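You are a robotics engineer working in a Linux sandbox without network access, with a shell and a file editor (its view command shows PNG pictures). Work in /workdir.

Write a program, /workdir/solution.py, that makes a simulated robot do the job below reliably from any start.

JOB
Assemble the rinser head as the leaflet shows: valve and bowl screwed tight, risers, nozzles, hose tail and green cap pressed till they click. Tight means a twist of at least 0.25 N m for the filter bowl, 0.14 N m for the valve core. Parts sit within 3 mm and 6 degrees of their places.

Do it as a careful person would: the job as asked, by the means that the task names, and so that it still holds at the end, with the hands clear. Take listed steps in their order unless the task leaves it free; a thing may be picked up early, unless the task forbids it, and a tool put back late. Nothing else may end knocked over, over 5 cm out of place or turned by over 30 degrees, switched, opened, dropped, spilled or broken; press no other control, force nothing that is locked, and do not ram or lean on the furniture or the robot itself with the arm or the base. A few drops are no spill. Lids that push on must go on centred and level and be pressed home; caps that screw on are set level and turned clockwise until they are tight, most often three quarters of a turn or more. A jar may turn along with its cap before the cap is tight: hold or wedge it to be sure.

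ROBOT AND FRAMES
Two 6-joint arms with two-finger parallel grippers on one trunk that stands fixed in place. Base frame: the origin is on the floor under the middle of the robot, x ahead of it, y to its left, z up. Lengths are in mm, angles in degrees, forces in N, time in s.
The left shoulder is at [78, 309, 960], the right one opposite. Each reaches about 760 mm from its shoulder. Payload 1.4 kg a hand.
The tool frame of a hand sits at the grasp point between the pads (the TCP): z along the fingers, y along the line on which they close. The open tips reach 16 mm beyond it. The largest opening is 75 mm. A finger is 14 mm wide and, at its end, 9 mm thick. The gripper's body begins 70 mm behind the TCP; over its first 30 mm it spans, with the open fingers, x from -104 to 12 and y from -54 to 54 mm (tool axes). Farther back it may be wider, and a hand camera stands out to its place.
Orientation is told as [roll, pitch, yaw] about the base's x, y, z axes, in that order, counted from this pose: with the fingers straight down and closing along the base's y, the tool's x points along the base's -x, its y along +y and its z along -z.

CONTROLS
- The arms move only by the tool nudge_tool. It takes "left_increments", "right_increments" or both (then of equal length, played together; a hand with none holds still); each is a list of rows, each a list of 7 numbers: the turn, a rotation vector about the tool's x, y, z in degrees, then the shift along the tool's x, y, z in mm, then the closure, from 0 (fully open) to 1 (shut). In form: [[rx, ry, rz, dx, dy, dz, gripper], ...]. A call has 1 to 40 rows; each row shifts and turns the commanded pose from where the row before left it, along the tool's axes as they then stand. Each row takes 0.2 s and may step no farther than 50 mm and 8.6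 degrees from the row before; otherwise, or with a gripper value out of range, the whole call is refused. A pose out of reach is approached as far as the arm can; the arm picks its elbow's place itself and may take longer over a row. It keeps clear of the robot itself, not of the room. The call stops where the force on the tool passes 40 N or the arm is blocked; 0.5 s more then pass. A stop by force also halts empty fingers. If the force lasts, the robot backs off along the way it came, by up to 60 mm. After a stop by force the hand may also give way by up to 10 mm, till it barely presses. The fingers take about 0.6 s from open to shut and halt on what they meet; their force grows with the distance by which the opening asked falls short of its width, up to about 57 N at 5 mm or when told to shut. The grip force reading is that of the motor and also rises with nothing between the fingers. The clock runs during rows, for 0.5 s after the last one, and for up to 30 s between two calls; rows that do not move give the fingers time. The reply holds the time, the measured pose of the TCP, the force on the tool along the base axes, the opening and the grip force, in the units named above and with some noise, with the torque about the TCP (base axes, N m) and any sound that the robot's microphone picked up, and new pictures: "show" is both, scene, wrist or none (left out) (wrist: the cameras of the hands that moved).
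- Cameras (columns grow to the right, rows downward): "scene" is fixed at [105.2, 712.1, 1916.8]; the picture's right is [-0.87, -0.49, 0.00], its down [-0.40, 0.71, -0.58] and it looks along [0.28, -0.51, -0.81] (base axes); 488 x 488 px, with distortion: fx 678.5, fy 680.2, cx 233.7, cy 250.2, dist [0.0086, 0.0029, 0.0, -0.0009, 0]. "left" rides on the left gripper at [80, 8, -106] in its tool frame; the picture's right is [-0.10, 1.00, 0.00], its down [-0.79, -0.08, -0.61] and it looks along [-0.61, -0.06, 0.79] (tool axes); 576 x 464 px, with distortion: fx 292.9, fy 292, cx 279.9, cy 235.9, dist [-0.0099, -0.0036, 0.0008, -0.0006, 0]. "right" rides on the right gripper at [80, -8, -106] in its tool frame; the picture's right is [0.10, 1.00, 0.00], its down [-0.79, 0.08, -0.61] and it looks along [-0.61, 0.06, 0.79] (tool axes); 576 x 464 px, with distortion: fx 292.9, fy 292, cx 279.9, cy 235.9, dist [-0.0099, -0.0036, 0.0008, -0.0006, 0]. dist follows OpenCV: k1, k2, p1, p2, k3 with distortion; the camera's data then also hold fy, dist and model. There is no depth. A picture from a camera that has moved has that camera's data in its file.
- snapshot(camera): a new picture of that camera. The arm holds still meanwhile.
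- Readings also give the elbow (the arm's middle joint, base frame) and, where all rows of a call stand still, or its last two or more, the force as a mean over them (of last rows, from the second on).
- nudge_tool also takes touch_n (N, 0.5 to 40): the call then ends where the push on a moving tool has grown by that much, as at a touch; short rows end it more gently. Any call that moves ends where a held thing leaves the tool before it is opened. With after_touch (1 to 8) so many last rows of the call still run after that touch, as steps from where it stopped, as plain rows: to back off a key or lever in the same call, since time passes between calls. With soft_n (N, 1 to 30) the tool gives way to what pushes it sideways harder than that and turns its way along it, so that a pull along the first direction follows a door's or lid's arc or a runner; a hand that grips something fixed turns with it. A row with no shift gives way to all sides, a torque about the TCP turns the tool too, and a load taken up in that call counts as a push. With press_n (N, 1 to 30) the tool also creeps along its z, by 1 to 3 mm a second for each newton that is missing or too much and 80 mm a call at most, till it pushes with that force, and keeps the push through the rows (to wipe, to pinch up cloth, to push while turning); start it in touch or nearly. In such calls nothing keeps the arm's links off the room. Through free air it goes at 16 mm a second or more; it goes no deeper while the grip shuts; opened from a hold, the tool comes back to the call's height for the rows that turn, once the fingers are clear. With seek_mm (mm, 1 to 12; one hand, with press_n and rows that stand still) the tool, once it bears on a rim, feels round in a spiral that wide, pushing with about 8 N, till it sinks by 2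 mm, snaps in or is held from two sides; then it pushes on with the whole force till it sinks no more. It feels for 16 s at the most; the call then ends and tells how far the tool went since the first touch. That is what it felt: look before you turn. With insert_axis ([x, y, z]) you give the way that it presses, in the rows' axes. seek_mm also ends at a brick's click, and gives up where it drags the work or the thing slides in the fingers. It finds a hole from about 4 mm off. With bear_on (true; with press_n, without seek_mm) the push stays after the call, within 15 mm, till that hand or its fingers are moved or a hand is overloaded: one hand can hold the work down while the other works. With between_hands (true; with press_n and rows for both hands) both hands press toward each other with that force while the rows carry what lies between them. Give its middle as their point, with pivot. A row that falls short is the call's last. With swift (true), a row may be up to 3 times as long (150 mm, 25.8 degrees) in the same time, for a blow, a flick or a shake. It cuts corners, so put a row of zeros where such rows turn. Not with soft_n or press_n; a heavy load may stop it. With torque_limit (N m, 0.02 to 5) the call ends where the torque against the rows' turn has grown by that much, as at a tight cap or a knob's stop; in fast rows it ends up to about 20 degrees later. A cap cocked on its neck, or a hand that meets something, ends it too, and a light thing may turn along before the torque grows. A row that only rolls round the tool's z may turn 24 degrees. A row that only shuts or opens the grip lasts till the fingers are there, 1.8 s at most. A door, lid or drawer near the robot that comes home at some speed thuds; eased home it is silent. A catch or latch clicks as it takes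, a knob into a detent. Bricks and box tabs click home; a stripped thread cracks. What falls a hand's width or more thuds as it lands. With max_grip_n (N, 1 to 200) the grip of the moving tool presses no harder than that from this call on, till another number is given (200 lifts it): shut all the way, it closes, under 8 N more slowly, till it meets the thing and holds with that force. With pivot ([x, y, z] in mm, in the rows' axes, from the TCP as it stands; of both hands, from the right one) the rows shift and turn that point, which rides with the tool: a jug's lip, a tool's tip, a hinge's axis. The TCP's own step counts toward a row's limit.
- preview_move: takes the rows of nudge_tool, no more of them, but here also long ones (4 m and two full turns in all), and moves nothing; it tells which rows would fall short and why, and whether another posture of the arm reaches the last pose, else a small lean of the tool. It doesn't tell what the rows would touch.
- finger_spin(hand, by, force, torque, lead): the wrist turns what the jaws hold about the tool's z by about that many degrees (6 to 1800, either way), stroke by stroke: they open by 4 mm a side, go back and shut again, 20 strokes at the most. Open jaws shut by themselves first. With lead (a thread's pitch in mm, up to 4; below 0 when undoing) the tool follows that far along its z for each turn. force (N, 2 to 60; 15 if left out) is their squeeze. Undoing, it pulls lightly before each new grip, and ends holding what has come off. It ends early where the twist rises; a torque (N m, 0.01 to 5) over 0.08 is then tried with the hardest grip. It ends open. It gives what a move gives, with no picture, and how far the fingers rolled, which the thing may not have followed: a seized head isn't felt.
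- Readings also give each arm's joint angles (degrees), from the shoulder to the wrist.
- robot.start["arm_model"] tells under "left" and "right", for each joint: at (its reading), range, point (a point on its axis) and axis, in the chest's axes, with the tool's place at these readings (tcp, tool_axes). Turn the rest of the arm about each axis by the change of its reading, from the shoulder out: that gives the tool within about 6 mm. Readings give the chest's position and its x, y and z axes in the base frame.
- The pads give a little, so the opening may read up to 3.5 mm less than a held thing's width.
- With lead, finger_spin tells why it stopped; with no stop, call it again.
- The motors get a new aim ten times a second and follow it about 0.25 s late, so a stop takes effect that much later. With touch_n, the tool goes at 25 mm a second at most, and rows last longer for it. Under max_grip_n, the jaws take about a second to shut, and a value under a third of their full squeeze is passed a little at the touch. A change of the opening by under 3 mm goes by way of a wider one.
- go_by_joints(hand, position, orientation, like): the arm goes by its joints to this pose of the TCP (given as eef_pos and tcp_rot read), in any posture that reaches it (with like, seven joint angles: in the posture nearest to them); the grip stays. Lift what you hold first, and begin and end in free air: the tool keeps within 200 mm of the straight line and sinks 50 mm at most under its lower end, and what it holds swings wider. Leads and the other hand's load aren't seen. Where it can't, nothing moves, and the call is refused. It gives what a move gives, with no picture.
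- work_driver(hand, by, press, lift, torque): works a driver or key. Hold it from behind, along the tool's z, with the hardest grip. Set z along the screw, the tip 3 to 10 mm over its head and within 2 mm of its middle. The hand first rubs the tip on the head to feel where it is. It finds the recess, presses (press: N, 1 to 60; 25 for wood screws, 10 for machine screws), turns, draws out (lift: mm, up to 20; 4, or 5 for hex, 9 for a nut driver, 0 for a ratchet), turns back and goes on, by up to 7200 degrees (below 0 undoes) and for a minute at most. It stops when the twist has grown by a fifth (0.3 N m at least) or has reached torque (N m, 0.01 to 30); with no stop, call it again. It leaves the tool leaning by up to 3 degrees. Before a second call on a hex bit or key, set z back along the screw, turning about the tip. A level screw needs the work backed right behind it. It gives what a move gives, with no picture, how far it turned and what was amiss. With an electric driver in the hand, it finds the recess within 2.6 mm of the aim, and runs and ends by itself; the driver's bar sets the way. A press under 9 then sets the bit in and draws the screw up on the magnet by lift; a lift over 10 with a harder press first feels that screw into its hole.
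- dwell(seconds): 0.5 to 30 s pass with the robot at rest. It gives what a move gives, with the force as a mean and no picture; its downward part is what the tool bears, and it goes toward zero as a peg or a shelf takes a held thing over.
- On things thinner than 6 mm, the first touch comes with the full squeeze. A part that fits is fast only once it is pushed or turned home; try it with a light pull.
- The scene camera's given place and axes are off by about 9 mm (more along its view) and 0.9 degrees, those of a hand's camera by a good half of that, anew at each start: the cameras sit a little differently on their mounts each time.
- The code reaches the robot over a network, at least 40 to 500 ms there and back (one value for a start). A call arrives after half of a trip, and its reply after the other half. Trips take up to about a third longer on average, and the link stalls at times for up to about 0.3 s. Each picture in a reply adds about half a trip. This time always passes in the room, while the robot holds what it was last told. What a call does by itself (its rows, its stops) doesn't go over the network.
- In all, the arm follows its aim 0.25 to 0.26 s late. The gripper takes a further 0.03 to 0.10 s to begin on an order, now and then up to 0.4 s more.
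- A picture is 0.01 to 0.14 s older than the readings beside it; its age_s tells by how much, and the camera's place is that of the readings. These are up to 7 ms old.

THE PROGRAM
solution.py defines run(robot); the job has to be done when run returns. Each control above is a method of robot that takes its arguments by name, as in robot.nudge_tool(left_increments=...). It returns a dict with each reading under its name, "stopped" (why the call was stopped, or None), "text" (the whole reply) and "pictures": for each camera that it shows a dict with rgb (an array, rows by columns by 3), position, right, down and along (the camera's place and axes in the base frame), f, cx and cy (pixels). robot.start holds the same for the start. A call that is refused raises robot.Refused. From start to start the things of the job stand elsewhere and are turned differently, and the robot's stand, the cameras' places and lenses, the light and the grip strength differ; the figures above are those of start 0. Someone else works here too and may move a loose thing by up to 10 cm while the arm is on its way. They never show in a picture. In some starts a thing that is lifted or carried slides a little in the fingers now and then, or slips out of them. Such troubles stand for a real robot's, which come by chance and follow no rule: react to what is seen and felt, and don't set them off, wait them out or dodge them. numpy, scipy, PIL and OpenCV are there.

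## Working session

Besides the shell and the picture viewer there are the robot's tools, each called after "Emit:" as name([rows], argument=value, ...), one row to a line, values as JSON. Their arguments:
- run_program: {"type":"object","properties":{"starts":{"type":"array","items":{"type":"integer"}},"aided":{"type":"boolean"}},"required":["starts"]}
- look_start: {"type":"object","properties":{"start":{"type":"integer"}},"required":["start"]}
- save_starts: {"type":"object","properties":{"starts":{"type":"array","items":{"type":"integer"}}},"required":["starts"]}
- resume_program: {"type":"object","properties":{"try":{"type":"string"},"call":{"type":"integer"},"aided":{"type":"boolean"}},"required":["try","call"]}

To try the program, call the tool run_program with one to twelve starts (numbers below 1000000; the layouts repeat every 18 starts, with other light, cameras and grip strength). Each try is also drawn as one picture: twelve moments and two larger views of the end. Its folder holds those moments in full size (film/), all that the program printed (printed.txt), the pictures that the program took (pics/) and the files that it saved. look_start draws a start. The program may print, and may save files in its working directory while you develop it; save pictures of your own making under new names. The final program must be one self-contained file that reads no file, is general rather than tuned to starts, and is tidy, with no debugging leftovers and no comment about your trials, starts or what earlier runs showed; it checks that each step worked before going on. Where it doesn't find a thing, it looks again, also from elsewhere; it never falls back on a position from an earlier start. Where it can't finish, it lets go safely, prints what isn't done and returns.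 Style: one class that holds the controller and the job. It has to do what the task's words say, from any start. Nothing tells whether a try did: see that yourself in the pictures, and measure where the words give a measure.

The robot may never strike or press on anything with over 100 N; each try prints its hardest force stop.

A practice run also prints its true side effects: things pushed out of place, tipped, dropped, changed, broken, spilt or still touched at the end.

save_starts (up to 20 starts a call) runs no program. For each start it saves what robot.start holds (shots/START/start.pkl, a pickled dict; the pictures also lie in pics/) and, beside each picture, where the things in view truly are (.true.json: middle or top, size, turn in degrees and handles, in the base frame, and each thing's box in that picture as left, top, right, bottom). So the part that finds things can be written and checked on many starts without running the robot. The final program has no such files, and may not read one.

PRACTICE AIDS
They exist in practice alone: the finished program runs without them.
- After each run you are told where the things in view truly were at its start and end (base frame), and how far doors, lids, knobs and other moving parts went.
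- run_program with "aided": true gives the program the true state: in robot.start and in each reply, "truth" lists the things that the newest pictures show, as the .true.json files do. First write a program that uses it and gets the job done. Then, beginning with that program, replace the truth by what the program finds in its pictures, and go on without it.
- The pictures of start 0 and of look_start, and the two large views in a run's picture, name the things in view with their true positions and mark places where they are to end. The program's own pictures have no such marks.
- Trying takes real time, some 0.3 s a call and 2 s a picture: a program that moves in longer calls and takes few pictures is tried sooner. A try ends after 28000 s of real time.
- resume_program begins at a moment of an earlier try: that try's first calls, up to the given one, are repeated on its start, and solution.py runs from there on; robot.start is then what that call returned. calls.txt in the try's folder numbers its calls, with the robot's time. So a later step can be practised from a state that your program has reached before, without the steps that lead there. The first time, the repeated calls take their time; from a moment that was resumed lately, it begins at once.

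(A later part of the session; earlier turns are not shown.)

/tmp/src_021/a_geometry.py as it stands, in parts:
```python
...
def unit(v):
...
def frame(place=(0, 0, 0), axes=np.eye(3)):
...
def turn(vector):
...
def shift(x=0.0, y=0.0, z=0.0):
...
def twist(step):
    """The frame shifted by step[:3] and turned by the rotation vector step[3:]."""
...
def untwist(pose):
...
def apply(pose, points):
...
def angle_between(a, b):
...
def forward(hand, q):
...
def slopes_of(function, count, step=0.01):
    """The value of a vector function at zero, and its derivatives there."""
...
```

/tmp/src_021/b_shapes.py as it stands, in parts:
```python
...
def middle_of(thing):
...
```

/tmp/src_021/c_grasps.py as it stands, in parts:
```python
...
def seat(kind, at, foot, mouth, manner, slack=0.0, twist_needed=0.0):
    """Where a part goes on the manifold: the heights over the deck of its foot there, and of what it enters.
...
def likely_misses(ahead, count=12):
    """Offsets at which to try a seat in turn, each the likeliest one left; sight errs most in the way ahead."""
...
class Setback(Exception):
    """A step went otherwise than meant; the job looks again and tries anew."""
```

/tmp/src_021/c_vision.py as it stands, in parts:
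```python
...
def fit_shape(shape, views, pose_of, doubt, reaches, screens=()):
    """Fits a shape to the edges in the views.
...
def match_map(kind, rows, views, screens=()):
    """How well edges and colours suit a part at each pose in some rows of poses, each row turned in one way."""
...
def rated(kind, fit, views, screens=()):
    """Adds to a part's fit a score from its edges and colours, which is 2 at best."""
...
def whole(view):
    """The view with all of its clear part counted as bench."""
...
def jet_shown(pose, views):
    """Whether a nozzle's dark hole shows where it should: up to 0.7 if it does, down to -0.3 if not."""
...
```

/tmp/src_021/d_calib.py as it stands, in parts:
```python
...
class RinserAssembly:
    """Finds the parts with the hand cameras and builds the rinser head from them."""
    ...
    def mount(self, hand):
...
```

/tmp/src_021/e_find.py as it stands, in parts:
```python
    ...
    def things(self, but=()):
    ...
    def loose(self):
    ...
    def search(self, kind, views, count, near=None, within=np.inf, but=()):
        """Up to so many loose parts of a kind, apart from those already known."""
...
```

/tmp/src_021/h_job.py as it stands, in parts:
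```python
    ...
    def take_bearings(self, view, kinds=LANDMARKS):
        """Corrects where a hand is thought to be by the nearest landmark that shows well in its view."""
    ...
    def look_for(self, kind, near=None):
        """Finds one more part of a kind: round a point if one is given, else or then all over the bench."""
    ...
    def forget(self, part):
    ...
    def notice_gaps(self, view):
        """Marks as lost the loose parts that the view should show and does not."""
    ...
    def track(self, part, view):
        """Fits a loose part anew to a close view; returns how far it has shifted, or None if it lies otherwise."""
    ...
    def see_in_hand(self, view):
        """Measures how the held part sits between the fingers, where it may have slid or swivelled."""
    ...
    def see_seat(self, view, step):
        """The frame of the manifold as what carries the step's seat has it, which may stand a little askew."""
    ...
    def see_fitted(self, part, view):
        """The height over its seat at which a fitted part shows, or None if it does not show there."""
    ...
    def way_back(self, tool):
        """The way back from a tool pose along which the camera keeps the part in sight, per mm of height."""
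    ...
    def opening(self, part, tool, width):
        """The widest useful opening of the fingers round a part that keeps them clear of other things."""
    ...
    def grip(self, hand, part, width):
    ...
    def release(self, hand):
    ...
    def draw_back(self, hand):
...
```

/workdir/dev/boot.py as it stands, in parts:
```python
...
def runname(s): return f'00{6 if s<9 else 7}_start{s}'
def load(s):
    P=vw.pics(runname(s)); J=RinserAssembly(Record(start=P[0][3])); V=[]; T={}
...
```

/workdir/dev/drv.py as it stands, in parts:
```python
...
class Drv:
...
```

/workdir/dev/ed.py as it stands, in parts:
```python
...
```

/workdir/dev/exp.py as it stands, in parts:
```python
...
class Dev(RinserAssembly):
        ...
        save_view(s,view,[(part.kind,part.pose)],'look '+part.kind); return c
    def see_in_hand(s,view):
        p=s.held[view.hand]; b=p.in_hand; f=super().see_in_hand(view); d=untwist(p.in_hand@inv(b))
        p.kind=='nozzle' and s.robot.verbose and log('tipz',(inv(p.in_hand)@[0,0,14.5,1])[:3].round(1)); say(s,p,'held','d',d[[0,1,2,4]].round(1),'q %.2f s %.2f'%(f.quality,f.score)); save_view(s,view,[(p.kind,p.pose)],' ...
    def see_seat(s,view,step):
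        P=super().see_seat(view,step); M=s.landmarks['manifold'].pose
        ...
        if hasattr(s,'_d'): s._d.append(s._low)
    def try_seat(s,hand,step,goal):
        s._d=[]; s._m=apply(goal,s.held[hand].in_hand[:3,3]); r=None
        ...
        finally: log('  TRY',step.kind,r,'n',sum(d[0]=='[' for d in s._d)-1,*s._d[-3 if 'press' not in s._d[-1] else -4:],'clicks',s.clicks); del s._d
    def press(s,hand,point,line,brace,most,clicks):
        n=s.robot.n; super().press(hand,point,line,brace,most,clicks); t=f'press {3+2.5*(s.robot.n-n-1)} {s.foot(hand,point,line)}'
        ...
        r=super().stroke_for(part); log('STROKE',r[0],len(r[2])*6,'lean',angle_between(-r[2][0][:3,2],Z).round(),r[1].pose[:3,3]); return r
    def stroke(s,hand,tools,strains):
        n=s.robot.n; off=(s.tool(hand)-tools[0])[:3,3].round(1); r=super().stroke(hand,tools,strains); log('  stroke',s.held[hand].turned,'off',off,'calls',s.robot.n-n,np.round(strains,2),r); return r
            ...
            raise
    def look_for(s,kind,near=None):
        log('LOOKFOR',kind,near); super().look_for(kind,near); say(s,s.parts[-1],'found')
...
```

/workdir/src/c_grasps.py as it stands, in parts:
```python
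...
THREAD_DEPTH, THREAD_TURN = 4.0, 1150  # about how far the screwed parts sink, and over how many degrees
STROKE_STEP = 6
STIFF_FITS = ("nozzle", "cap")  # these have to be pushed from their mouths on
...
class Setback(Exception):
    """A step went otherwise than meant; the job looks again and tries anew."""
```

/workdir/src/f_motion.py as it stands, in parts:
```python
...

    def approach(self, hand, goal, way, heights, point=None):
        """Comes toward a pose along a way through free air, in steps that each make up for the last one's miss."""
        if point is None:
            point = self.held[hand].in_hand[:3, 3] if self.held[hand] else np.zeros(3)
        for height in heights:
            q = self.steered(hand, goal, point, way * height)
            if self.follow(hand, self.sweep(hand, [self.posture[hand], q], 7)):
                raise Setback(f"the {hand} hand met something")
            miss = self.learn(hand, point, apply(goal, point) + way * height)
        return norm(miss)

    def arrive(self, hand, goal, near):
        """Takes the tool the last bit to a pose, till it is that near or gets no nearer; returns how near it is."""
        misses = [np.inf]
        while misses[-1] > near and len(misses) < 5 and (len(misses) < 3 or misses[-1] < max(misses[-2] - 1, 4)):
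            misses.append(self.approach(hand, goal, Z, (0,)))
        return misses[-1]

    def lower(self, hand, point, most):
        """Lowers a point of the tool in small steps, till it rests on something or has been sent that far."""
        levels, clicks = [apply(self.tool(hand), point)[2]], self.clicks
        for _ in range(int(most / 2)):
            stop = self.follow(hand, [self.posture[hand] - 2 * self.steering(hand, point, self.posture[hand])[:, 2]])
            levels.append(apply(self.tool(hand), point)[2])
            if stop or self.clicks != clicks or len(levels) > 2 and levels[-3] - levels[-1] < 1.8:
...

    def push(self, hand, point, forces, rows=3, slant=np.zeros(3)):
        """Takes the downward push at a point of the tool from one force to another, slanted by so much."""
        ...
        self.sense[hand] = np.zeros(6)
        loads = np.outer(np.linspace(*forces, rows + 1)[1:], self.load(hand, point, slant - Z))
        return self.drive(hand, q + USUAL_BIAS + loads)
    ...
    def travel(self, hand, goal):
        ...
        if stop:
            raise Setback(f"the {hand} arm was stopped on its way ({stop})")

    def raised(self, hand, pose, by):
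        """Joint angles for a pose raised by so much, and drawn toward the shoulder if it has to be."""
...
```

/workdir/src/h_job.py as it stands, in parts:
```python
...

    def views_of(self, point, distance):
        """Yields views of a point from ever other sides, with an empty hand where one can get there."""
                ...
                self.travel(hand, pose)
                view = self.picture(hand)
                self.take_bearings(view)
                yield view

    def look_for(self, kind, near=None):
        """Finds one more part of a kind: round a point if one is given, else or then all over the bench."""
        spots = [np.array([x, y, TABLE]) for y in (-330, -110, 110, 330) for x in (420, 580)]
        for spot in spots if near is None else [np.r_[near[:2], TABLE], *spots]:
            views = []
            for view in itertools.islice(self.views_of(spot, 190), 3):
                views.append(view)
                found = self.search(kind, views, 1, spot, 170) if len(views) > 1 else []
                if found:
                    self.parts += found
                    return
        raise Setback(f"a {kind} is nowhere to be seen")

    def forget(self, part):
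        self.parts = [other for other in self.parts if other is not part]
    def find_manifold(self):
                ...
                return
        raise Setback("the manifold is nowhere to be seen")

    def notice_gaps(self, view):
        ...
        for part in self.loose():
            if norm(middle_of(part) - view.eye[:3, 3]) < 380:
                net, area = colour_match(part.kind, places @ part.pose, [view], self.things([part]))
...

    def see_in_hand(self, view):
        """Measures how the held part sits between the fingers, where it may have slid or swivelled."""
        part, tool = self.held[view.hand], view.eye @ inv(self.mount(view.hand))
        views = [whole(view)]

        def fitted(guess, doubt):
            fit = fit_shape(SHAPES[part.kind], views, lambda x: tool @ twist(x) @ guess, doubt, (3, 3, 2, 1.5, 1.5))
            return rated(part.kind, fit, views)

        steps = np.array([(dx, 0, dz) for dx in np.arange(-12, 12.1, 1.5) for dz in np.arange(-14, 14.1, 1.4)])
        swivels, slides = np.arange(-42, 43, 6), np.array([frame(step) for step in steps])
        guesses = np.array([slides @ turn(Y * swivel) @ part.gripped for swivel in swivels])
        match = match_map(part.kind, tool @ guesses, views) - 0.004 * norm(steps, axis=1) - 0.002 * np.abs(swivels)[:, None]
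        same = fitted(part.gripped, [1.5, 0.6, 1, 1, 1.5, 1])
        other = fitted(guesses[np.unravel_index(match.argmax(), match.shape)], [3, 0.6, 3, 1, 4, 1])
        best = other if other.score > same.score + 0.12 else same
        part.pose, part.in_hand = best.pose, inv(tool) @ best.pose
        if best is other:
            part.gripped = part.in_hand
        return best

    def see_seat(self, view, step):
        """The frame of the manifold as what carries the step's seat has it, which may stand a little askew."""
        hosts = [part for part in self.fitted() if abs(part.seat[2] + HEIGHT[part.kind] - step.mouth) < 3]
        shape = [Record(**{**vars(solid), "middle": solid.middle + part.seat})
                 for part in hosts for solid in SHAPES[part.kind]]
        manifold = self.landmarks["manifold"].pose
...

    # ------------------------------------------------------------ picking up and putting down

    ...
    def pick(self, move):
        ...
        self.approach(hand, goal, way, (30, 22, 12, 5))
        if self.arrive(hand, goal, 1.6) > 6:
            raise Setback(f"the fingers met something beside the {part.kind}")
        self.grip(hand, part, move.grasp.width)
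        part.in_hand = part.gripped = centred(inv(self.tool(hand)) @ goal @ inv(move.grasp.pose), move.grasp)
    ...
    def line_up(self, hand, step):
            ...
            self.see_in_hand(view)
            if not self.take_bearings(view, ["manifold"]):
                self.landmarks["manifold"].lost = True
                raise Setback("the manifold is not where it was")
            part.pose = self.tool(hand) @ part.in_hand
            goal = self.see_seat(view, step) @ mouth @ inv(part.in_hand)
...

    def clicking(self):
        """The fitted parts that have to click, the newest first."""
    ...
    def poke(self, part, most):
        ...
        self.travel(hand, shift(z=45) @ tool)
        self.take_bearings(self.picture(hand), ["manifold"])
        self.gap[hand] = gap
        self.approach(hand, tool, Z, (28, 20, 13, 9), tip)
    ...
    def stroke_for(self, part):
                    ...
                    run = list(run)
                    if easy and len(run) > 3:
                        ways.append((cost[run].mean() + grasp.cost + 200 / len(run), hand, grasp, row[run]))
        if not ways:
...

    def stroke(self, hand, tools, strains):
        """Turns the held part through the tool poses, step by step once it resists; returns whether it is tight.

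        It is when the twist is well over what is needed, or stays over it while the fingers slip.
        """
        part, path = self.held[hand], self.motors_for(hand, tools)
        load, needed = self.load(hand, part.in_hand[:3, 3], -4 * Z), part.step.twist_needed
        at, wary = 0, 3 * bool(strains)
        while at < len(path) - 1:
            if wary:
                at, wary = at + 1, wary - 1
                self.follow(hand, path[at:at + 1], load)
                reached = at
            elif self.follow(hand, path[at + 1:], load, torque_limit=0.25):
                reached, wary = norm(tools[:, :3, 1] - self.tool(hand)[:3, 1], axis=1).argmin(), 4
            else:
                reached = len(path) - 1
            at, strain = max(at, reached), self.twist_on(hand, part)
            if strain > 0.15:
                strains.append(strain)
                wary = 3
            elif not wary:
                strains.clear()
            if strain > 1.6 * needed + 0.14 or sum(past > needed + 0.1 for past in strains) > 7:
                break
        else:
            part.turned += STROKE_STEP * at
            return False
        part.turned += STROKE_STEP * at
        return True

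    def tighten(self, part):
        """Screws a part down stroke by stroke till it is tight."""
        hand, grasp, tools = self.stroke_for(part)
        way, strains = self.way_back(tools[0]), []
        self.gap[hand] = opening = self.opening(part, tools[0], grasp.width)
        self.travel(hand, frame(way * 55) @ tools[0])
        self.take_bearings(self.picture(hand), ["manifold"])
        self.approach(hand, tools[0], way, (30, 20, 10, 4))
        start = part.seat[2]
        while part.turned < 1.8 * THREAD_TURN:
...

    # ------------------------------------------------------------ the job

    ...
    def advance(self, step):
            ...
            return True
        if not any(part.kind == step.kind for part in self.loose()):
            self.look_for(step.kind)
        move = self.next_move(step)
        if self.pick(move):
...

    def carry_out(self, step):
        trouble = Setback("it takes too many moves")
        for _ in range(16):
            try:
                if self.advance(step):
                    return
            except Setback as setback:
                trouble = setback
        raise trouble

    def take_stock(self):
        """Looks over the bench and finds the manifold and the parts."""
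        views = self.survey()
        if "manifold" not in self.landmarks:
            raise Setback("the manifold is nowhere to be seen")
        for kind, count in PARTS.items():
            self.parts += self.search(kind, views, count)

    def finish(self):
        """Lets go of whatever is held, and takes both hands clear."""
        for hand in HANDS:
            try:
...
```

View /workdir/v/a.png

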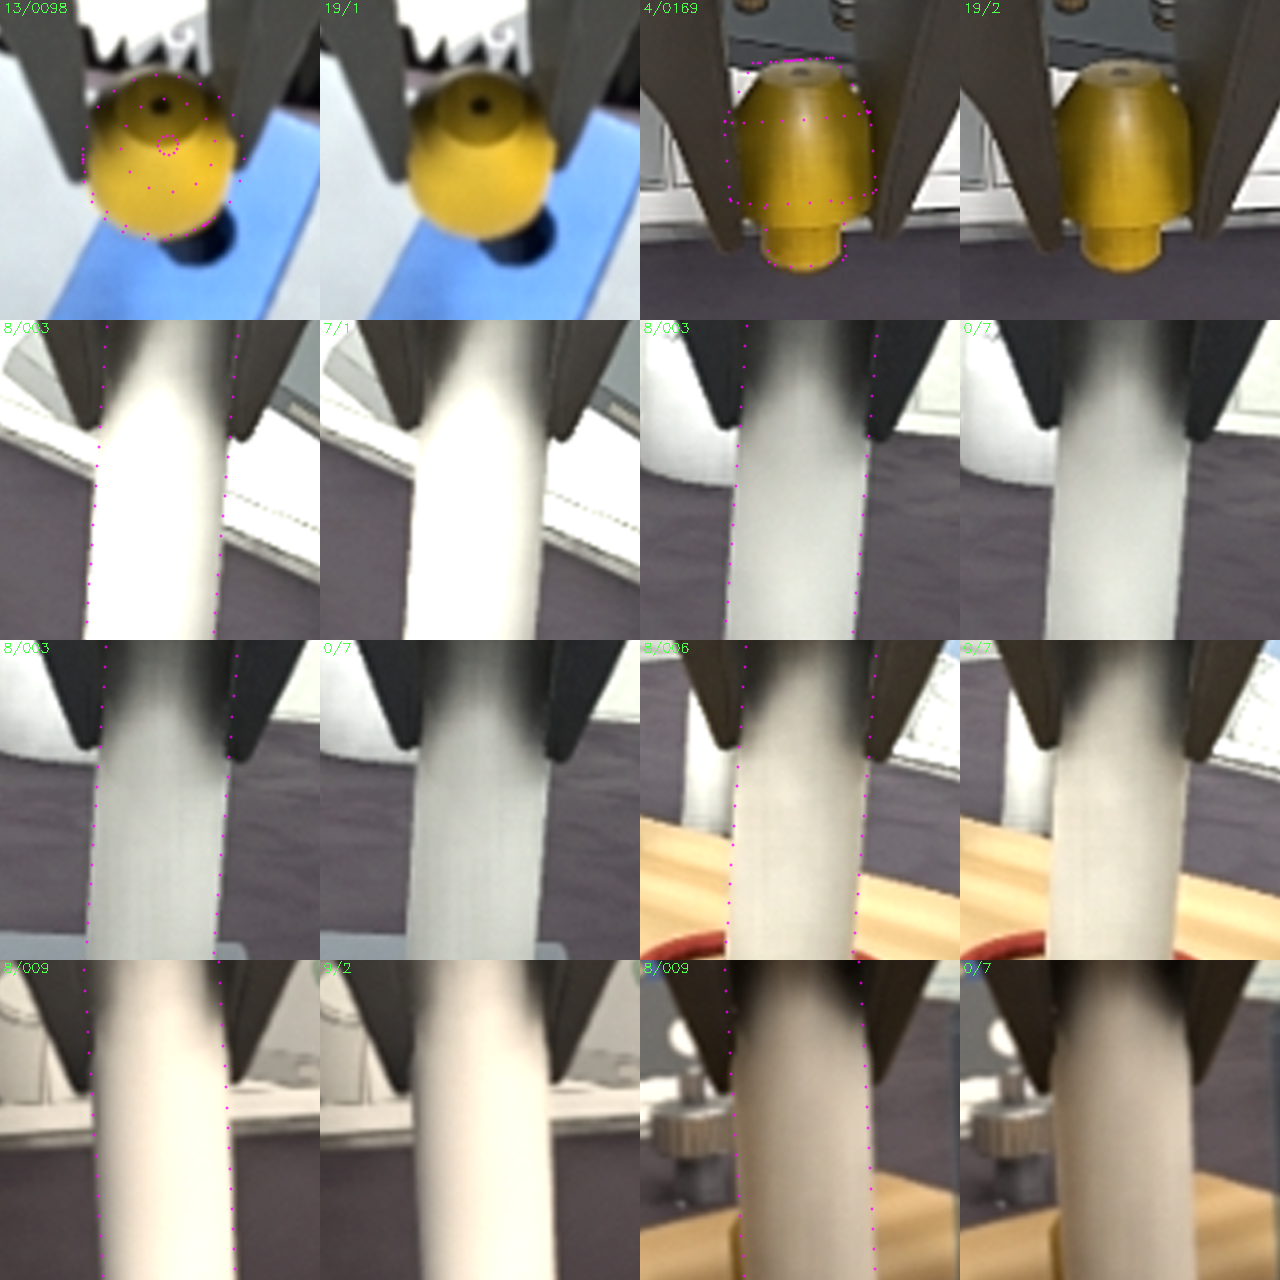

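```bash
cd /workdir; export OMP_NUM_THREADS=1 OPENBLAS_NUM_THREADS=1; python3 - <<'E'
exec(open('/workdir/dev/ed.py').read())
# ---- motion
sub('f_motion','''            raise Setback(f"the {hand} arm was stopped on its way ({stop})")
''','''            raise Setback(f"the {hand} arm was stopped on its way ({stop})")
        self.restate_aim(hand)
''')
between('f_motion','    def approach(','    def lower(','''    def approach(self, hand, goal, way, heights, point=None):
        """Comes toward a pose along a way through free air, in steps that each make up for the last one's miss."""
        if point is None:
            point = self.held[hand].in_hand[:3, 3] if self.held[hand] else np.zeros(3)
        for height in heights:
            q = self.steered(hand, goal, point, way * height)
            if self.follow(hand, self.sweep(hand, [self.posture[hand], q], 7)):
                raise Setback(f"the {hand} hand met something")
            miss = self.learn(hand, point, apply(goal, point) + way * height, 0.7)
        return miss

    def arrive(self, hand, goal, near):
        """Takes the tool the last bit to a pose, till it is about that near along and across its fingers."""
        misses = []
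        for count in range(7):
            misses.append(self.approach(hand, goal, Z, (0,)))
            if norm(misses[-1] @ goal[:3, :3] * [0.8, 0.5, 1]) < near + 0.15 * count:
                return
            if count > 1 and min(miss @ unit(misses[-1]) for miss in misses[-3:]) > 3.5:
                break
        if norm(misses[-1]) > 4.5:
            raise Setback(f"the {hand} hand's fingers met something")

''')
between('f_motion','    def load(','    def push(','''    def load(self, hand, point, force, q):
        """How far to aim the joints ahead of their angles to push with a force at a point of the tool."""
        return force @ slopes_of(lambda change: apply(forward(hand, q + change), point), 6)[1] / STIFFNESS

''')
sub('f_motion','self.load(hand, point, slant - Z))','self.load(hand, point, slant - Z, q))')
# ---- job
between('h_job','    def look_for(','    def forget(','''    def look_for(self, kind, near=None):
        """Looks for one more part of a kind, round a point or else all over the bench; returns whether it is found."""
        spots = [np.array([x, y, TABLE]) for y in (-330, -110, 110, 330) for x in (420, 580)]
        for spot in spots if near is None else [np.r_[near[:2], TABLE]]:
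            views = []
            for view in itertools.islice(self.views_of(spot, 190), 3):
                views.append(view)
                found = self.search(kind, views, 1, spot, 170) if len(views) > 1 else []
                if found:
                    self.parts += found
                    return True
        return False

''')
sub('h_job','view.eye[:3, 3]) < 380:','view.eye[:3, 3]) < 320:')
between('h_job','    def see_in_hand(','    def see_seat(','''    def see_in_hand(self, view):
        """Measures how the held part sits between the fingers, where it may have slid or swivelled."""
        part, tool = self.held[view.hand], view.eye @ inv(self.mount(view.hand))
        views = [whole(view)]

        def fitted(guess, doubt):
            fit = fit_shape(SHAPES[part.kind], views, lambda x: tool @ twist(x) @ guess, doubt, (3, 3, 2, 1.5, 1.5))
            moved = untwist(inv(tool) @ fit.pose @ inv(part.gripped))
            fit.worth = rated(part.kind, fit, views).score - 0.025 * norm(moved[:3]) - 0.016 * norm(moved[3:])
            fit.worth += 0.5 * jet_shown(fit.pose, views) if part.kind == "nozzle" else 0
            return fit

        steps = np.array([(dx, 0, dz) for dx in np.arange(-12, 12.1, 1.2) for dz in np.arange(-14, 14.1, 1.4)])
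        swivels, slides = np.arange(-42, 43, 6), np.array([frame(step) for step in steps])
        guesses = np.array([slides @ turn(Y * swivel) @ part.gripped for swivel in swivels])
        match = match_map(part.kind, tool @ guesses, views) - 0.01 * norm(steps, axis=1)
        same, steady = fitted(part.gripped, [1.5, 0.6, 1, 1, 1, 1]), len(swivels) // 2
        fits = [fitted(guesses[row, match[row].argmax()], [2, 0.6, 2, 1, 1 if row == steady else 3, 1])
                for row in {steady, *np.argsort(0.003 * np.abs(swivels) - match.max(1))[:3]}]
        best = max([same, *fits], key=lambda fit: fit.worth + 0.05 * (fit is same))
        part.pose, part.in_hand = best.pose, inv(tool) @ best.pose
        if best.worth > same.worth + 0.25:
            part.gripped = part.in_hand
        return best

''')
sub('h_job','''        self.take_bearings(view)
        change = self.track(part, view)
        self.notice_gaps(view)
''','''        sure = self.take_bearings(view)
        change = self.track(part, view)
        if sure:
            self.notice_gaps(view)
''')
sub('h_job','''        if self.arrive(hand, goal, 1.6) > 6:
            raise Setback(f"the fingers met something beside the {part.kind}")
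''','''        self.arrive(hand, goal, 1.1 if part.kind in ("nozzle", "seal") else 1.8)
''')
between('h_job','    def try_seat(','    def press(','''    def try_seat(self, hand, step, goal, enough):
        """Lowers the held part at a pose, after rehearsing that in the air; returns whether it has sunk in enough."""
        foot, clicks = self.held[hand].in_hand[:3, 3], max(self.clicks, len(self.clicking()))
        mouth, depth = apply(goal, foot), step.mouth - step.place[2] - step.slack

        def sunk():
            return mouth[2] - apply(self.tool(hand), foot)[2]

        def clicked():
            return step.manner == "click" and self.clicks > clicks

        for height, share in ((8, 0.9), (6, 0.6), (6, 0.4), (6, 0.35)):
            self.dip(hand, goal, (height + 4, height))
            miss = self.learn(hand, foot, mouth + Z * height, share)
            if norm(miss * [1, 1, 0.3]) < 1.1 and height < 8:
                break
        self.dip(hand, goal, (6, 0))
        self.lower(hand, foot, depth + (0 if step.slack else 7))
        if clicked() or sunk() > max(enough + 1, 7 * (step.kind in STIFF_FITS)):
            return True
        self.press(hand, foot, mouth, step.brace, 17 if step.kind in STIFF_FITS else 8, clicks + 1)
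        if clicked() or sunk() > enough:
            return True
        self.push(hand, foot, (3, 0), 1)
        self.follow(hand, [self.posture[hand] + rise * self.steering(hand, foot, self.posture[hand])[:, 2]
                           for rise in np.arange(3, max(sunk(), 0) + 13, 3)])
        return False

    def enter(self, hand, step):
        """Lowers the held part into its seat; where it lands on the rim, it is lifted and tried a little aside.

        The bowl sinks by little, but the cartridge guides it and the turning finds its thread: less is asked of it.
        """
        depth, clicks = step.mouth - step.place[2] - step.slack, None
        for count, spot in enumerate(likely_misses(self.tool(hand)[:3, 0])):
            if count % 2 == 0 or clicks != self.clicks:
                goal, clicks = self.line_up(hand, step), self.clicks
            enough = 2.4 - 1.2 * count if step.kind == "bowl" else max(0.62 * depth, 6 * (step.kind in STIFF_FITS))
            if self.try_seat(hand, step, frame(spot) @ goal, enough):
                return frame(spot) @ goal
        raise Setback(f"the {step.kind} does not find its way in")

''')
between('h_job','''        view = self.picture(hand)
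        self.take_bearings(view, ["manifold"])
        if self.see_fitted''','    def clicking(','''        view = self.picture(hand)
        self.take_bearings(view, ["manifold"])
        clicked = step.manner == "click" and self.clicks >= len(self.clicking())
        if self.see_fitted(part, view) is None and not clicked and self.inspect(part) is None:
            part.step, part.seat, part.lost = None, None, True
            raise Setback(f"the {part.kind} did not stay in its seat")

''')
sub('h_job','''    # ------------------------------------------------------------ picking up''','''    def inspect(self, part):
        """The height over its seat at which a fitted part shows from one of several sides, or None."""
        rises = (self.see_fitted(part, view) for view in itertools.islice(self.views_of(middle_of(part), 110), 3))
        return next((rise for rise in rises if rise is not None), None)

    # ------------------------------------------------------------ picking up''')
between('h_job','    def stroke(','    # ------------------------------------------------------------ the job','''    def stroke(self, hand, tools, strains):
        """Turns the held part through the tool poses, ever more warily; returns whether it is tight.

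        It is when the twist is well over what is needed, or stays over it while the fingers slip. A push from above
        keeps the manifold from turning along.
        """
        part, path = self.held[hand], self.motors_for(hand, tools)
        foot, needed = part.in_hand[:3, 3], part.step.twist_needed
        loads = np.array([self.load(hand, foot, -SCREW_PUSH * Z, q) for q in path])
        self.follow(hand, path[[0, 0]], np.outer((0.5, 1), loads[0]))
        at, tight = 0, False
        while at < len(path) - 1 and not tight:
            degrees = STROKE_STEP if strains else 12 if part.turned > 0.7 * THREAD_TURN else 32
            ahead = slice(at + 1, min(at + 1 + degrees // STROKE_STEP, len(path)))
            if self.follow(hand, path[ahead], loads[ahead]):
                raise Setback(f"the {hand} hand met something")
            part.turned, at = part.turned + STROKE_STEP * (ahead.stop - ahead.start), ahead.stop - 1
            strain = self.twist_on(hand, part)
            if strain > 0.17:
                strains.append(strain)
            elif at > 4:
                strains.clear()
            tight = strain > 1.4 * needed + 0.18 or sum(past > needed + 0.1 for past in strains) > 7
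        return tight

    def tighten(self, part):
        """Screws a part down stroke by stroke till it is tight."""
        hand, grasp, tools = self.stroke_for(part)
        way, strains, manifold = self.way_back(tools[0]), [], self.landmarks["manifold"]
        self.gap[hand] = opening = self.opening(part, tools[0], grasp.width)
        self.travel(hand, frame(way * 55) @ tools[0])
        self.face_manifold(self.picture(hand))
        self.approach(hand, tools[0], way, (30, 20, 10, 4))
        start = part.seat[2]
        while part.turned < 1.8 * THREAD_TURN:
            lowered = shift(z=part.seat[2] - start) @ tools
            self.arrive(hand, lowered[0], 2)
            self.grip(hand, part, grasp.width)
            tight, bias = self.stroke(hand, lowered, strains), self.bias[hand]
            part.seat = part.step.place - Z * THREAD_DEPTH * (1 if tight else min(part.turned / THREAD_TURN, 1))
            part.pose = manifold.pose @ frame(part.seat)
            self.push(hand, part.in_hand[:3, 3], (SCREW_PUSH / 2, 0), 2)
            if tight:
                self.release(hand)
                if part.turned < THREAD_TURN / 2:
                    raise Setback(f"the {part.kind} jams before it is home")
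                part.tight = True
                self.face_manifold(self.picture(hand))
                return
            self.held[hand], self.bias[hand] = None, bias
            self.set_gap(hand, opening)
            self.follow(hand, self.motors_for(hand, lowered[::-4]))
            self.restate_aim(hand)
        self.draw_back(hand)
        part.step, part.seat = None, None
        raise Setback(f"the {part.kind} does not take its thread")

''')
sub('h_job','''            if not self.take_bearings(view, ["manifold"]):
                self.landmarks["manifold"].lost = True
                raise Setback("the manifold is not where it was")
''','''            self.face_manifold(view)
''')
sub('h_job','''        self.take_bearings(self.picture(hand), ["manifold"])
        self.gap[hand] = gap''','''        self.face_manifold(self.picture(hand))
        self.gap[hand] = gap''')
sub('h_job','''    def views_of(''','''    def face_manifold(self, view):
        """Takes bearings from the manifold, which has to be found again if it does not show where it was."""
        if not self.take_bearings(view, ["manifold"]):
            self.landmarks["manifold"].lost = True
            raise Setback("the manifold is not where it was")

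    def views_of(''')
sub('h_job','''        if not any(part.kind == step.kind for part in self.loose()):
            self.look_for(step.kind)
''','''        if not any(part.kind == step.kind for part in self.loose()) and not self.look_for(step.kind):
            raise Missing(f"a {step.kind} is nowhere to be seen")
''')
between('h_job','    def carry_out(','    def finish(','''    def carry_out(self, step):
        troubles = [Setback("it takes too many moves")]
        for _ in range(20):
            try:
                if self.advance(step):
                    return
            except Setback as setback:
                troubles.append(setback)
                if sum(isinstance(trouble, Missing) for trouble in troubles) > 1:
                    break
        raise troubles[-1]

    def take_stock(self):
        """Looks over the bench and finds the manifold and the parts."""
        views = self.survey()
        if "manifold" not in self.landmarks:
            raise Missing("the manifold is nowhere to be seen")
        for kind, count in PARTS.items():
            self.parts += self.search(kind, views, count)

''')
sub('h_job','''                return
        raise Setback("the manifold is nowhere to be seen")''','''                return
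        raise Missing("the manifold is nowhere to be seen")''')
sub('c_grasps','''    """A step went otherwise than meant; the job looks again and tries anew."""
''','''    """A step went otherwise than meant; the job looks again and tries anew."""


class Missing(Setback):
    """A thing was looked for all over and not found."""
''')
sub('c_grasps','STROKE_STEP = 6','STROKE_STEP, SCREW_PUSH = 4, 14')
sub('h_job','if easy and len(run) > 3:','if easy and len(run) > 5:')
sub('h_job','+ 200 / len(run)','+ 300 / len(run)')
sub('h_job','self.follow(hand, self.motors_for(hand, lowered[::-4]))','self.follow(hand, self.motors_for(hand, lowered[::4][::-1]))')
E
cat > /tmp/h2.py <<'E'
exec(open('/workdir/dev/boot.py').read())
F=sorted(glob.glob('/workdir/runs/01[79]_*/my/*held_*.pkl'))
def one(i):
    f=F[i]; v,things=load_shot(f,True); k,P=things[0]; T=[t for t in v.truth if KIND.get(t['name'])==k]
    if not T: return
    c=apply(P,Z*HEIGHT[k]/2); t=min(T,key=lambda t:norm(c-t['centre'])); tl=angle_between(P[:3,2],Z); bad=abs(tl-t['tilt'])>5
    if t['tilt']>4: return
    if bad: P=frame(t['centre'])@shift(z=-HEIGHT[k]/2)
    rng=np.random.default_rng(i); tool=v.eye@inv(v.mount); out=[k,bad]
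    for d in ([1.2,.3,1.2,0,1,0]*rng.normal(size=6),np.r_[inv(tool)[:3,:3]@Z*rng.uniform(3,7)*[1,0,1],0,0,0],[0,0,0,0,rng.choice([-1,1])*rng.uniform(10,25),0]):
        part=Record(kind=k,gripped=twist(np.array(d))@inv(tool)@P); J=Record(held={v.hand:part},mount=lambda h:v.mount)
        RinserAssembly.see_in_hand(J,v); e=part.pose[:3,3]-P[:3,3]; out+=[norm(e[:2]),abs(e[2]),angle_between(part.pose[:3,2],P[:3,2])]
    return out
R=[r for r in pmap(one,range(0,len(F))) if r]
for k in sorted({r[0] for r in R}):
    A=np.array([r[2:] for r in R if r[0]==k and not r[1]]); print(k,len(A),'p50',np.median(A,0).round(1),'p90',np.percentile(A,90,0).round(1),'max',A.max(0).round(1)[:3])
for r in R:
    if r[1]: print(r[0],np.round(r[2:],1))
E
time python3 /tmp/h2.py
```

```text
bar 30 p50 [0.2 0.1 0.3 0.1 0.1 0.2 0.1 0.1 0.2] p90 [0.6 0.4 0.5 0.6 0.5 0.4 0.3 0.2 0.4] max [1.3 1.3 0.5]
bowl 15 p50 [0.1 0.2 0.2 0.1 0.1 0.2 0.1 0.1 0.1] p90 [0.8 1.1 0.9 0.4 0.3 0.4 0.3 0.2 1.1] max [1.3 2.4 1.7]
cartridge 10 p50 [0.2 0.2 0.1 0.1 0.1 0.2 0.4 0.3 0.6] p90 [0.4 0.6 0.5 0.6 3.3 0.7 2.5 0.9 1.1] max [0.4 0.9 0.7]
nozzle 64 p50 [0.5 0.6 0.6 0.6 0.8 0.4 0.2 0.2 0.4] p90 [1.  1.3 1.3 1.7 2.4 1.7 1.8 1.2 2.7] max [2.6 2.4 2.6]
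riser 70 p50 [0.3 0.4 0.3 0.2 0.4 0.2 0.8 1.  1.8] p90 [ 0.9  1.6  0.9  2.2  2.1  0.6  5.2  5.6 14.6] max [3.1 2.7 1.7]
seal 7 p50 [0.6 0.7 1.  0.9 2.  1.9 0.4 0.7 0.9] p90 [0.7 0.8 1.8 2.7 3.5 2.8 1.  1.3 2.1] max [0.7 0.8 2.2]
nozzle [ 1.6  0.4  0.7  1.4  0.7  0.4  4.7  1.1 11.6]
nozzle [0.6 0.7 1.6 1.1 1.1 0.7 1.8 1.5 0.7]
riser [0.4 0.  0.9 2.3 0.1 8.  2.3 0.2 6.8]
riser [2.  0.2 0.8 2.5 0.7 0.8 2.6 1.6 2.9]
nozzle [ 0.9  0.3  1.3  3.3  4.4  0.3  7.5  5.1 24. ]
real	3m40.364s
user	6m56.533s
sys	0m6.598s
```

```bash
cd /workdir; export OMP_NUM_THREADS=1 OPENBLAS_NUM_THREADS=1; cat dev/plantest.py; cat dev/fnd.py | head -30; ls cache | head -60 | tr '\n' ' '
```

```text
exec(open('/workdir/dev/boot.py').read())
def truth_pose(t):
    k=t['kind']
    if t['tilt']<1: return upright(t)
    R=turn(Z*t['yaw'])@turn(Y*t['tilt']); return frame(t['centre'])@R@shift(z=-HEIGHT[k]/2)
def seats(M): return [(t.kind,M@frame(t.place+Z*t.slack)) for t in LEAFLET]
def desc(T): return f"{round(np.degrees(np.arccos(-T[2,2]*.999999))*np.sign(T[2,0]))}"+(f"/{np.degrees(np.arcsin(abs(T[2,1]))):.0f}" if abs(T[2,1])>.05 else '')
def one(s):
    J,V,T=pickle.load(open(f'/workdir/cache/{s}.pkl','rb')); t0=time.time(); out=''; J.fix=dict.fromkeys(HANDS,np.eye(4))
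    J.parts=[Record(kind=t['kind'],pose=truth_pose(t),seat=None) for t in T if t['kind'] in PARTS]
    for p in J.parts:
        if abs(p.pose[2,2]-1)>1e-4: p.pose=J.rested(p.kind,p.pose)
    for st in LEAFLET:
        out+=f' {st.kind[:1] if st.kind in ("riser","nozzle") else st.kind[:3]}:'
        for n in range(6):
            try: m=J.next_move(st)
            except Setback: out+='FAIL'; m=Record(part=[p for p in J.loose() if p.kind==st.kind][0]); break
            out+=(f'({m.part.kind})' if m.part.kind!=st.kind else '' if any(g is m.grasp for g in GRASPS[st.kind]) else '(any)')+f"{m.hand[0].upper()}{desc(m.pick)}"+(f">{desc(m.place@m.grasp.pose)}" if abs((m.place@m.grasp.pose-m.pick)[2,2])>.02 else '')+('' if m.final else ','); m.part.pose=m.place
            if m.final: break
        m.part.pose=J.landmarks['manifold'].pose@frame(st.place); m.part.seat=st.place
    print(s,f'{time.time()-t0:.0f}s',out,flush=True)
if __name__=='__main__': pmap(one,[int(a) for a in sys.argv[1:]] or range(18))
exec(open('/workdir/dev/boot.py').read())
def cache(s):
    J,V,T=pickle.load(open(f'/workdir/cache/{s}.pkl','rb'))
    for v in V:
        e=v.eye; J.develop(v); v.eye=e; v.bench=over_bench(v,J.inland)
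    return J,V,T
def tcentre(p):
    P=apply(p.pose,CORNERS[p.kind]); return (P.min(0)+P.max(0))/2
def report(J,T):
    out=''; sc=[]; err=[]
    for t in T:
        if t['kind'] in LANDMARKS: continue
        c=[p for p in J.parts if p.kind==t['kind'] and norm(middle_of(p)-t['centre'])<12]
        if not c: out+=f" MISS {t['kind']} {t['centre']} {t['tilt']};"; continue
        p=c[0]; p.ok=1; e=middle_of(p)-t['centre']; tilt=angle_between(p.pose[:3,2],Z); d=abs(tilt-t['tilt']); sc.append((round(float(p.score),2),p.kind)); err.append(norm(e))
        if p.kind in('riser','cartridge'): d=min(d,abs(180-tilt-t['tilt']))
        if norm(e)>3.5 or d>4: out+=f" {p.kind} e={e.round(1)} tilt {tilt:.0f}/{t['tilt']} sc {p.score:.2f};"
    for p in J.parts:
        if not hasattr(p,'ok'): out+=f" FALSE {p.kind} {middle_of(p).round()} {p.score:.2f};"
    return f"med {np.median(err):.1f} low {sorted(sc)[:2]}"+out
def one(s):
    J,V,T=cache(s); t=time.time(); S=[v for v in V if v.tag=='survey']; extra=[]
    for k,n in PARTS.items():
        f=J.search(k,S,n); J.parts+=f[:n]; extra+=[(k,middle_of(p).round().tolist(),round(float(p.score),2)) for p in f[n:]]
    print(s,f'{time.time()-t:.0f}s',report(J,T),extra or '',flush=True)
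if __name__=='__main__': pmap(one,[int(a) for a in sys.argv[1:]] or range(18))
0.pkl 3.pkl 5.pkl 7.pkl ck colours.npy fric.pkl hyps.pkl items_bar.pkl items_bowl.pkl items_cap.pkl items_cartridge.pkl items_core.pkl items_seal.pkl items_tail.pkl lin.pkl obs.pkl t0.pkl t1.pkl t2.pkl t3.pkl t4.pkl t5.pkl t6.pkl t7.pkl t8.pkl 
```

```bash
cd /workdir; export OMP_NUM_THREADS=1 OPENBLAS_NUM_THREADS=1; ls shots | tr '\n' ' '; ls -R shots/1 | tr '\n' ' '; ls -la cache/*.pkl | awk '{print $5,$9}' | tr '\n' ' '; ls cache/ck | wc -l; ls runs/006_start1 runs/007_start12 | tr '\n' ' '; grep -n -A8 "^def inland_at" src/c_vision.py; cat dev/cal.py; head -c 700 shots/1/pics/000_scene.true.json
```

```text
0 1 10 11 12 13 14 15 16 17 2 3 4 5 6 7 8 9 shots/1: pics start.pkl  shots/1/pics: 000_left.json 000_left.png 000_left.true.json 000_right.json 000_right.png 000_right.true.json 000_scene.json 000_scene.png 000_scene.true.json 40261011 cache/0.pkl 40260486 cache/3.pkl 40261535 cache/5.pkl 40262066 cache/7.pkl 23514 cache/fric.pkl 840111 cache/hyps.pkl 25708941 cache/items_bar.pkl 17137484 cache/items_bowl.pkl 16067433 cache/items_cap.pkl 24628407 cache/items_cartridge.pkl 28909611 cache/items_core.pkl 21403938 cache/items_seal.pkl 35355493 cache/items_tail.pkl 1994334 cache/lin.pkl 547061 cache/obs.pkl 32112341 cache/t0.pkl 34254277 cache/t1.pkl 33184331 cache/t2.pkl 32112841 cache/t3.pkl 33185754 cache/t4.pkl 32111367 cache/t5.pkl 33184799 cache/t6.pkl 32114892 cache/t7.pkl 33186809 cache/t8.pkl 86
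runs/006_start1: calls.txt film.png log.pkl log.txt printed.txt solution.py  runs/007_start12: calls.txt film.png log.pkl log.txt printed.txt solution.py 48:def inland_at(inland, points):
49-    """How far points lie inside the table's edge, from the map of that."""
50-    return sample(inland, (points[..., :2] - BENCH[0] + 40) / 4)
51-
52-
53-def over_bench(view, inland):
54-    """1 where the picture shows the bench or something with the bench behind it."""
55-    rows, columns = np.mgrid[:view.rgb.shape[0], :view.rgb.shape[1]].astype(np.float32)
56-    rays = np.dstack([(columns - view.centre[0]) / view.focal[0], (rows - view.centre[1]) / view.focal[1],
exec(open('/workdir/dev/boot.py').read())
def one(s):
    J,V,T=load(s); t=time.time(); S=[v for v in V if v.tag=='survey']
    for h in HANDS: J.know_camera([v for v in S if v.hand==h])
    for v in S: J.develop(v)
    J.calibrate(S); out=f'{s} {time.time()-t:.0f}s '+' '.join(h[0]+k[0]+str(sum(a.view.hand==h and a.kind==k for a in J.sightings)) for h in HANDS for k in LANDMARKS)
    for k in LANDMARKS:
        tr=[t for t in T if t['kind']==k][0]
        if k in J.landmarks: p=J.landmarks[k].pose; out+=f" {k[0]} {(p[:2,3]-tr['centre'][:2]).round(1)} {(heading(p[:,0])-tr['yaw']+180)%360-180:.1f}"
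    E=np.array([untwist(inv(J.eye_of(a.view))@J.landmarks[a.kind].pose@inv(a.pose)) for a in J.sightings])
    out+=f" res {np.sqrt((E**2).mean(0)).round(1)}"
    print(out,flush=True)
    for v in V:
        if v.tag!='survey': J.develop(v)
    for v in V: v.colours=v.edges=None
    J.robot=None; J.reading=None
    pickle.dump((J,V,T),open(f'/workdir/cache/{s}.pkl','wb'))
if __name__=='__main__': pmap(one,[int(a) for a in sys.argv[1:]] or range(18))
{"time_s": 0.0, "things": [{"name": "rinser manifold", "centre": [510.0, -194.0, 760.0], "size": [240.0, 150.0, 40.0], "yaw": 88.0, "tilt": 0, "foot_top_z": [740.0, 780.0], "box": [215, 327, 375, 499]}, {"name": "bowl seal", "centre": [490.0, 240.0, 759.0], "size": [48.0, 48.0, 4.0], "yaw": -90.0, "tilt": 0, "foot_top_z": [757.0, 761.0], "box": [182, 218, 207, 234]}, {"name": "filter cartridge", "centre": [592.0, 138.0, 779.0], "size": [30.0, 30.0, 60.0], "yaw": 121.0, "tilt": 0, "foot_top_z": [749.0, 809.0], "box": [253, 221, 271, 256]}, {"name": "spray bar", "centre": [547.0, 400.0, 761.0], "size": [196.0, 26.0, 26.0], "yaw": -75.0, "tilt": 5, "foot_top_z": [740.0, 782.0], "box": [175, 155
```

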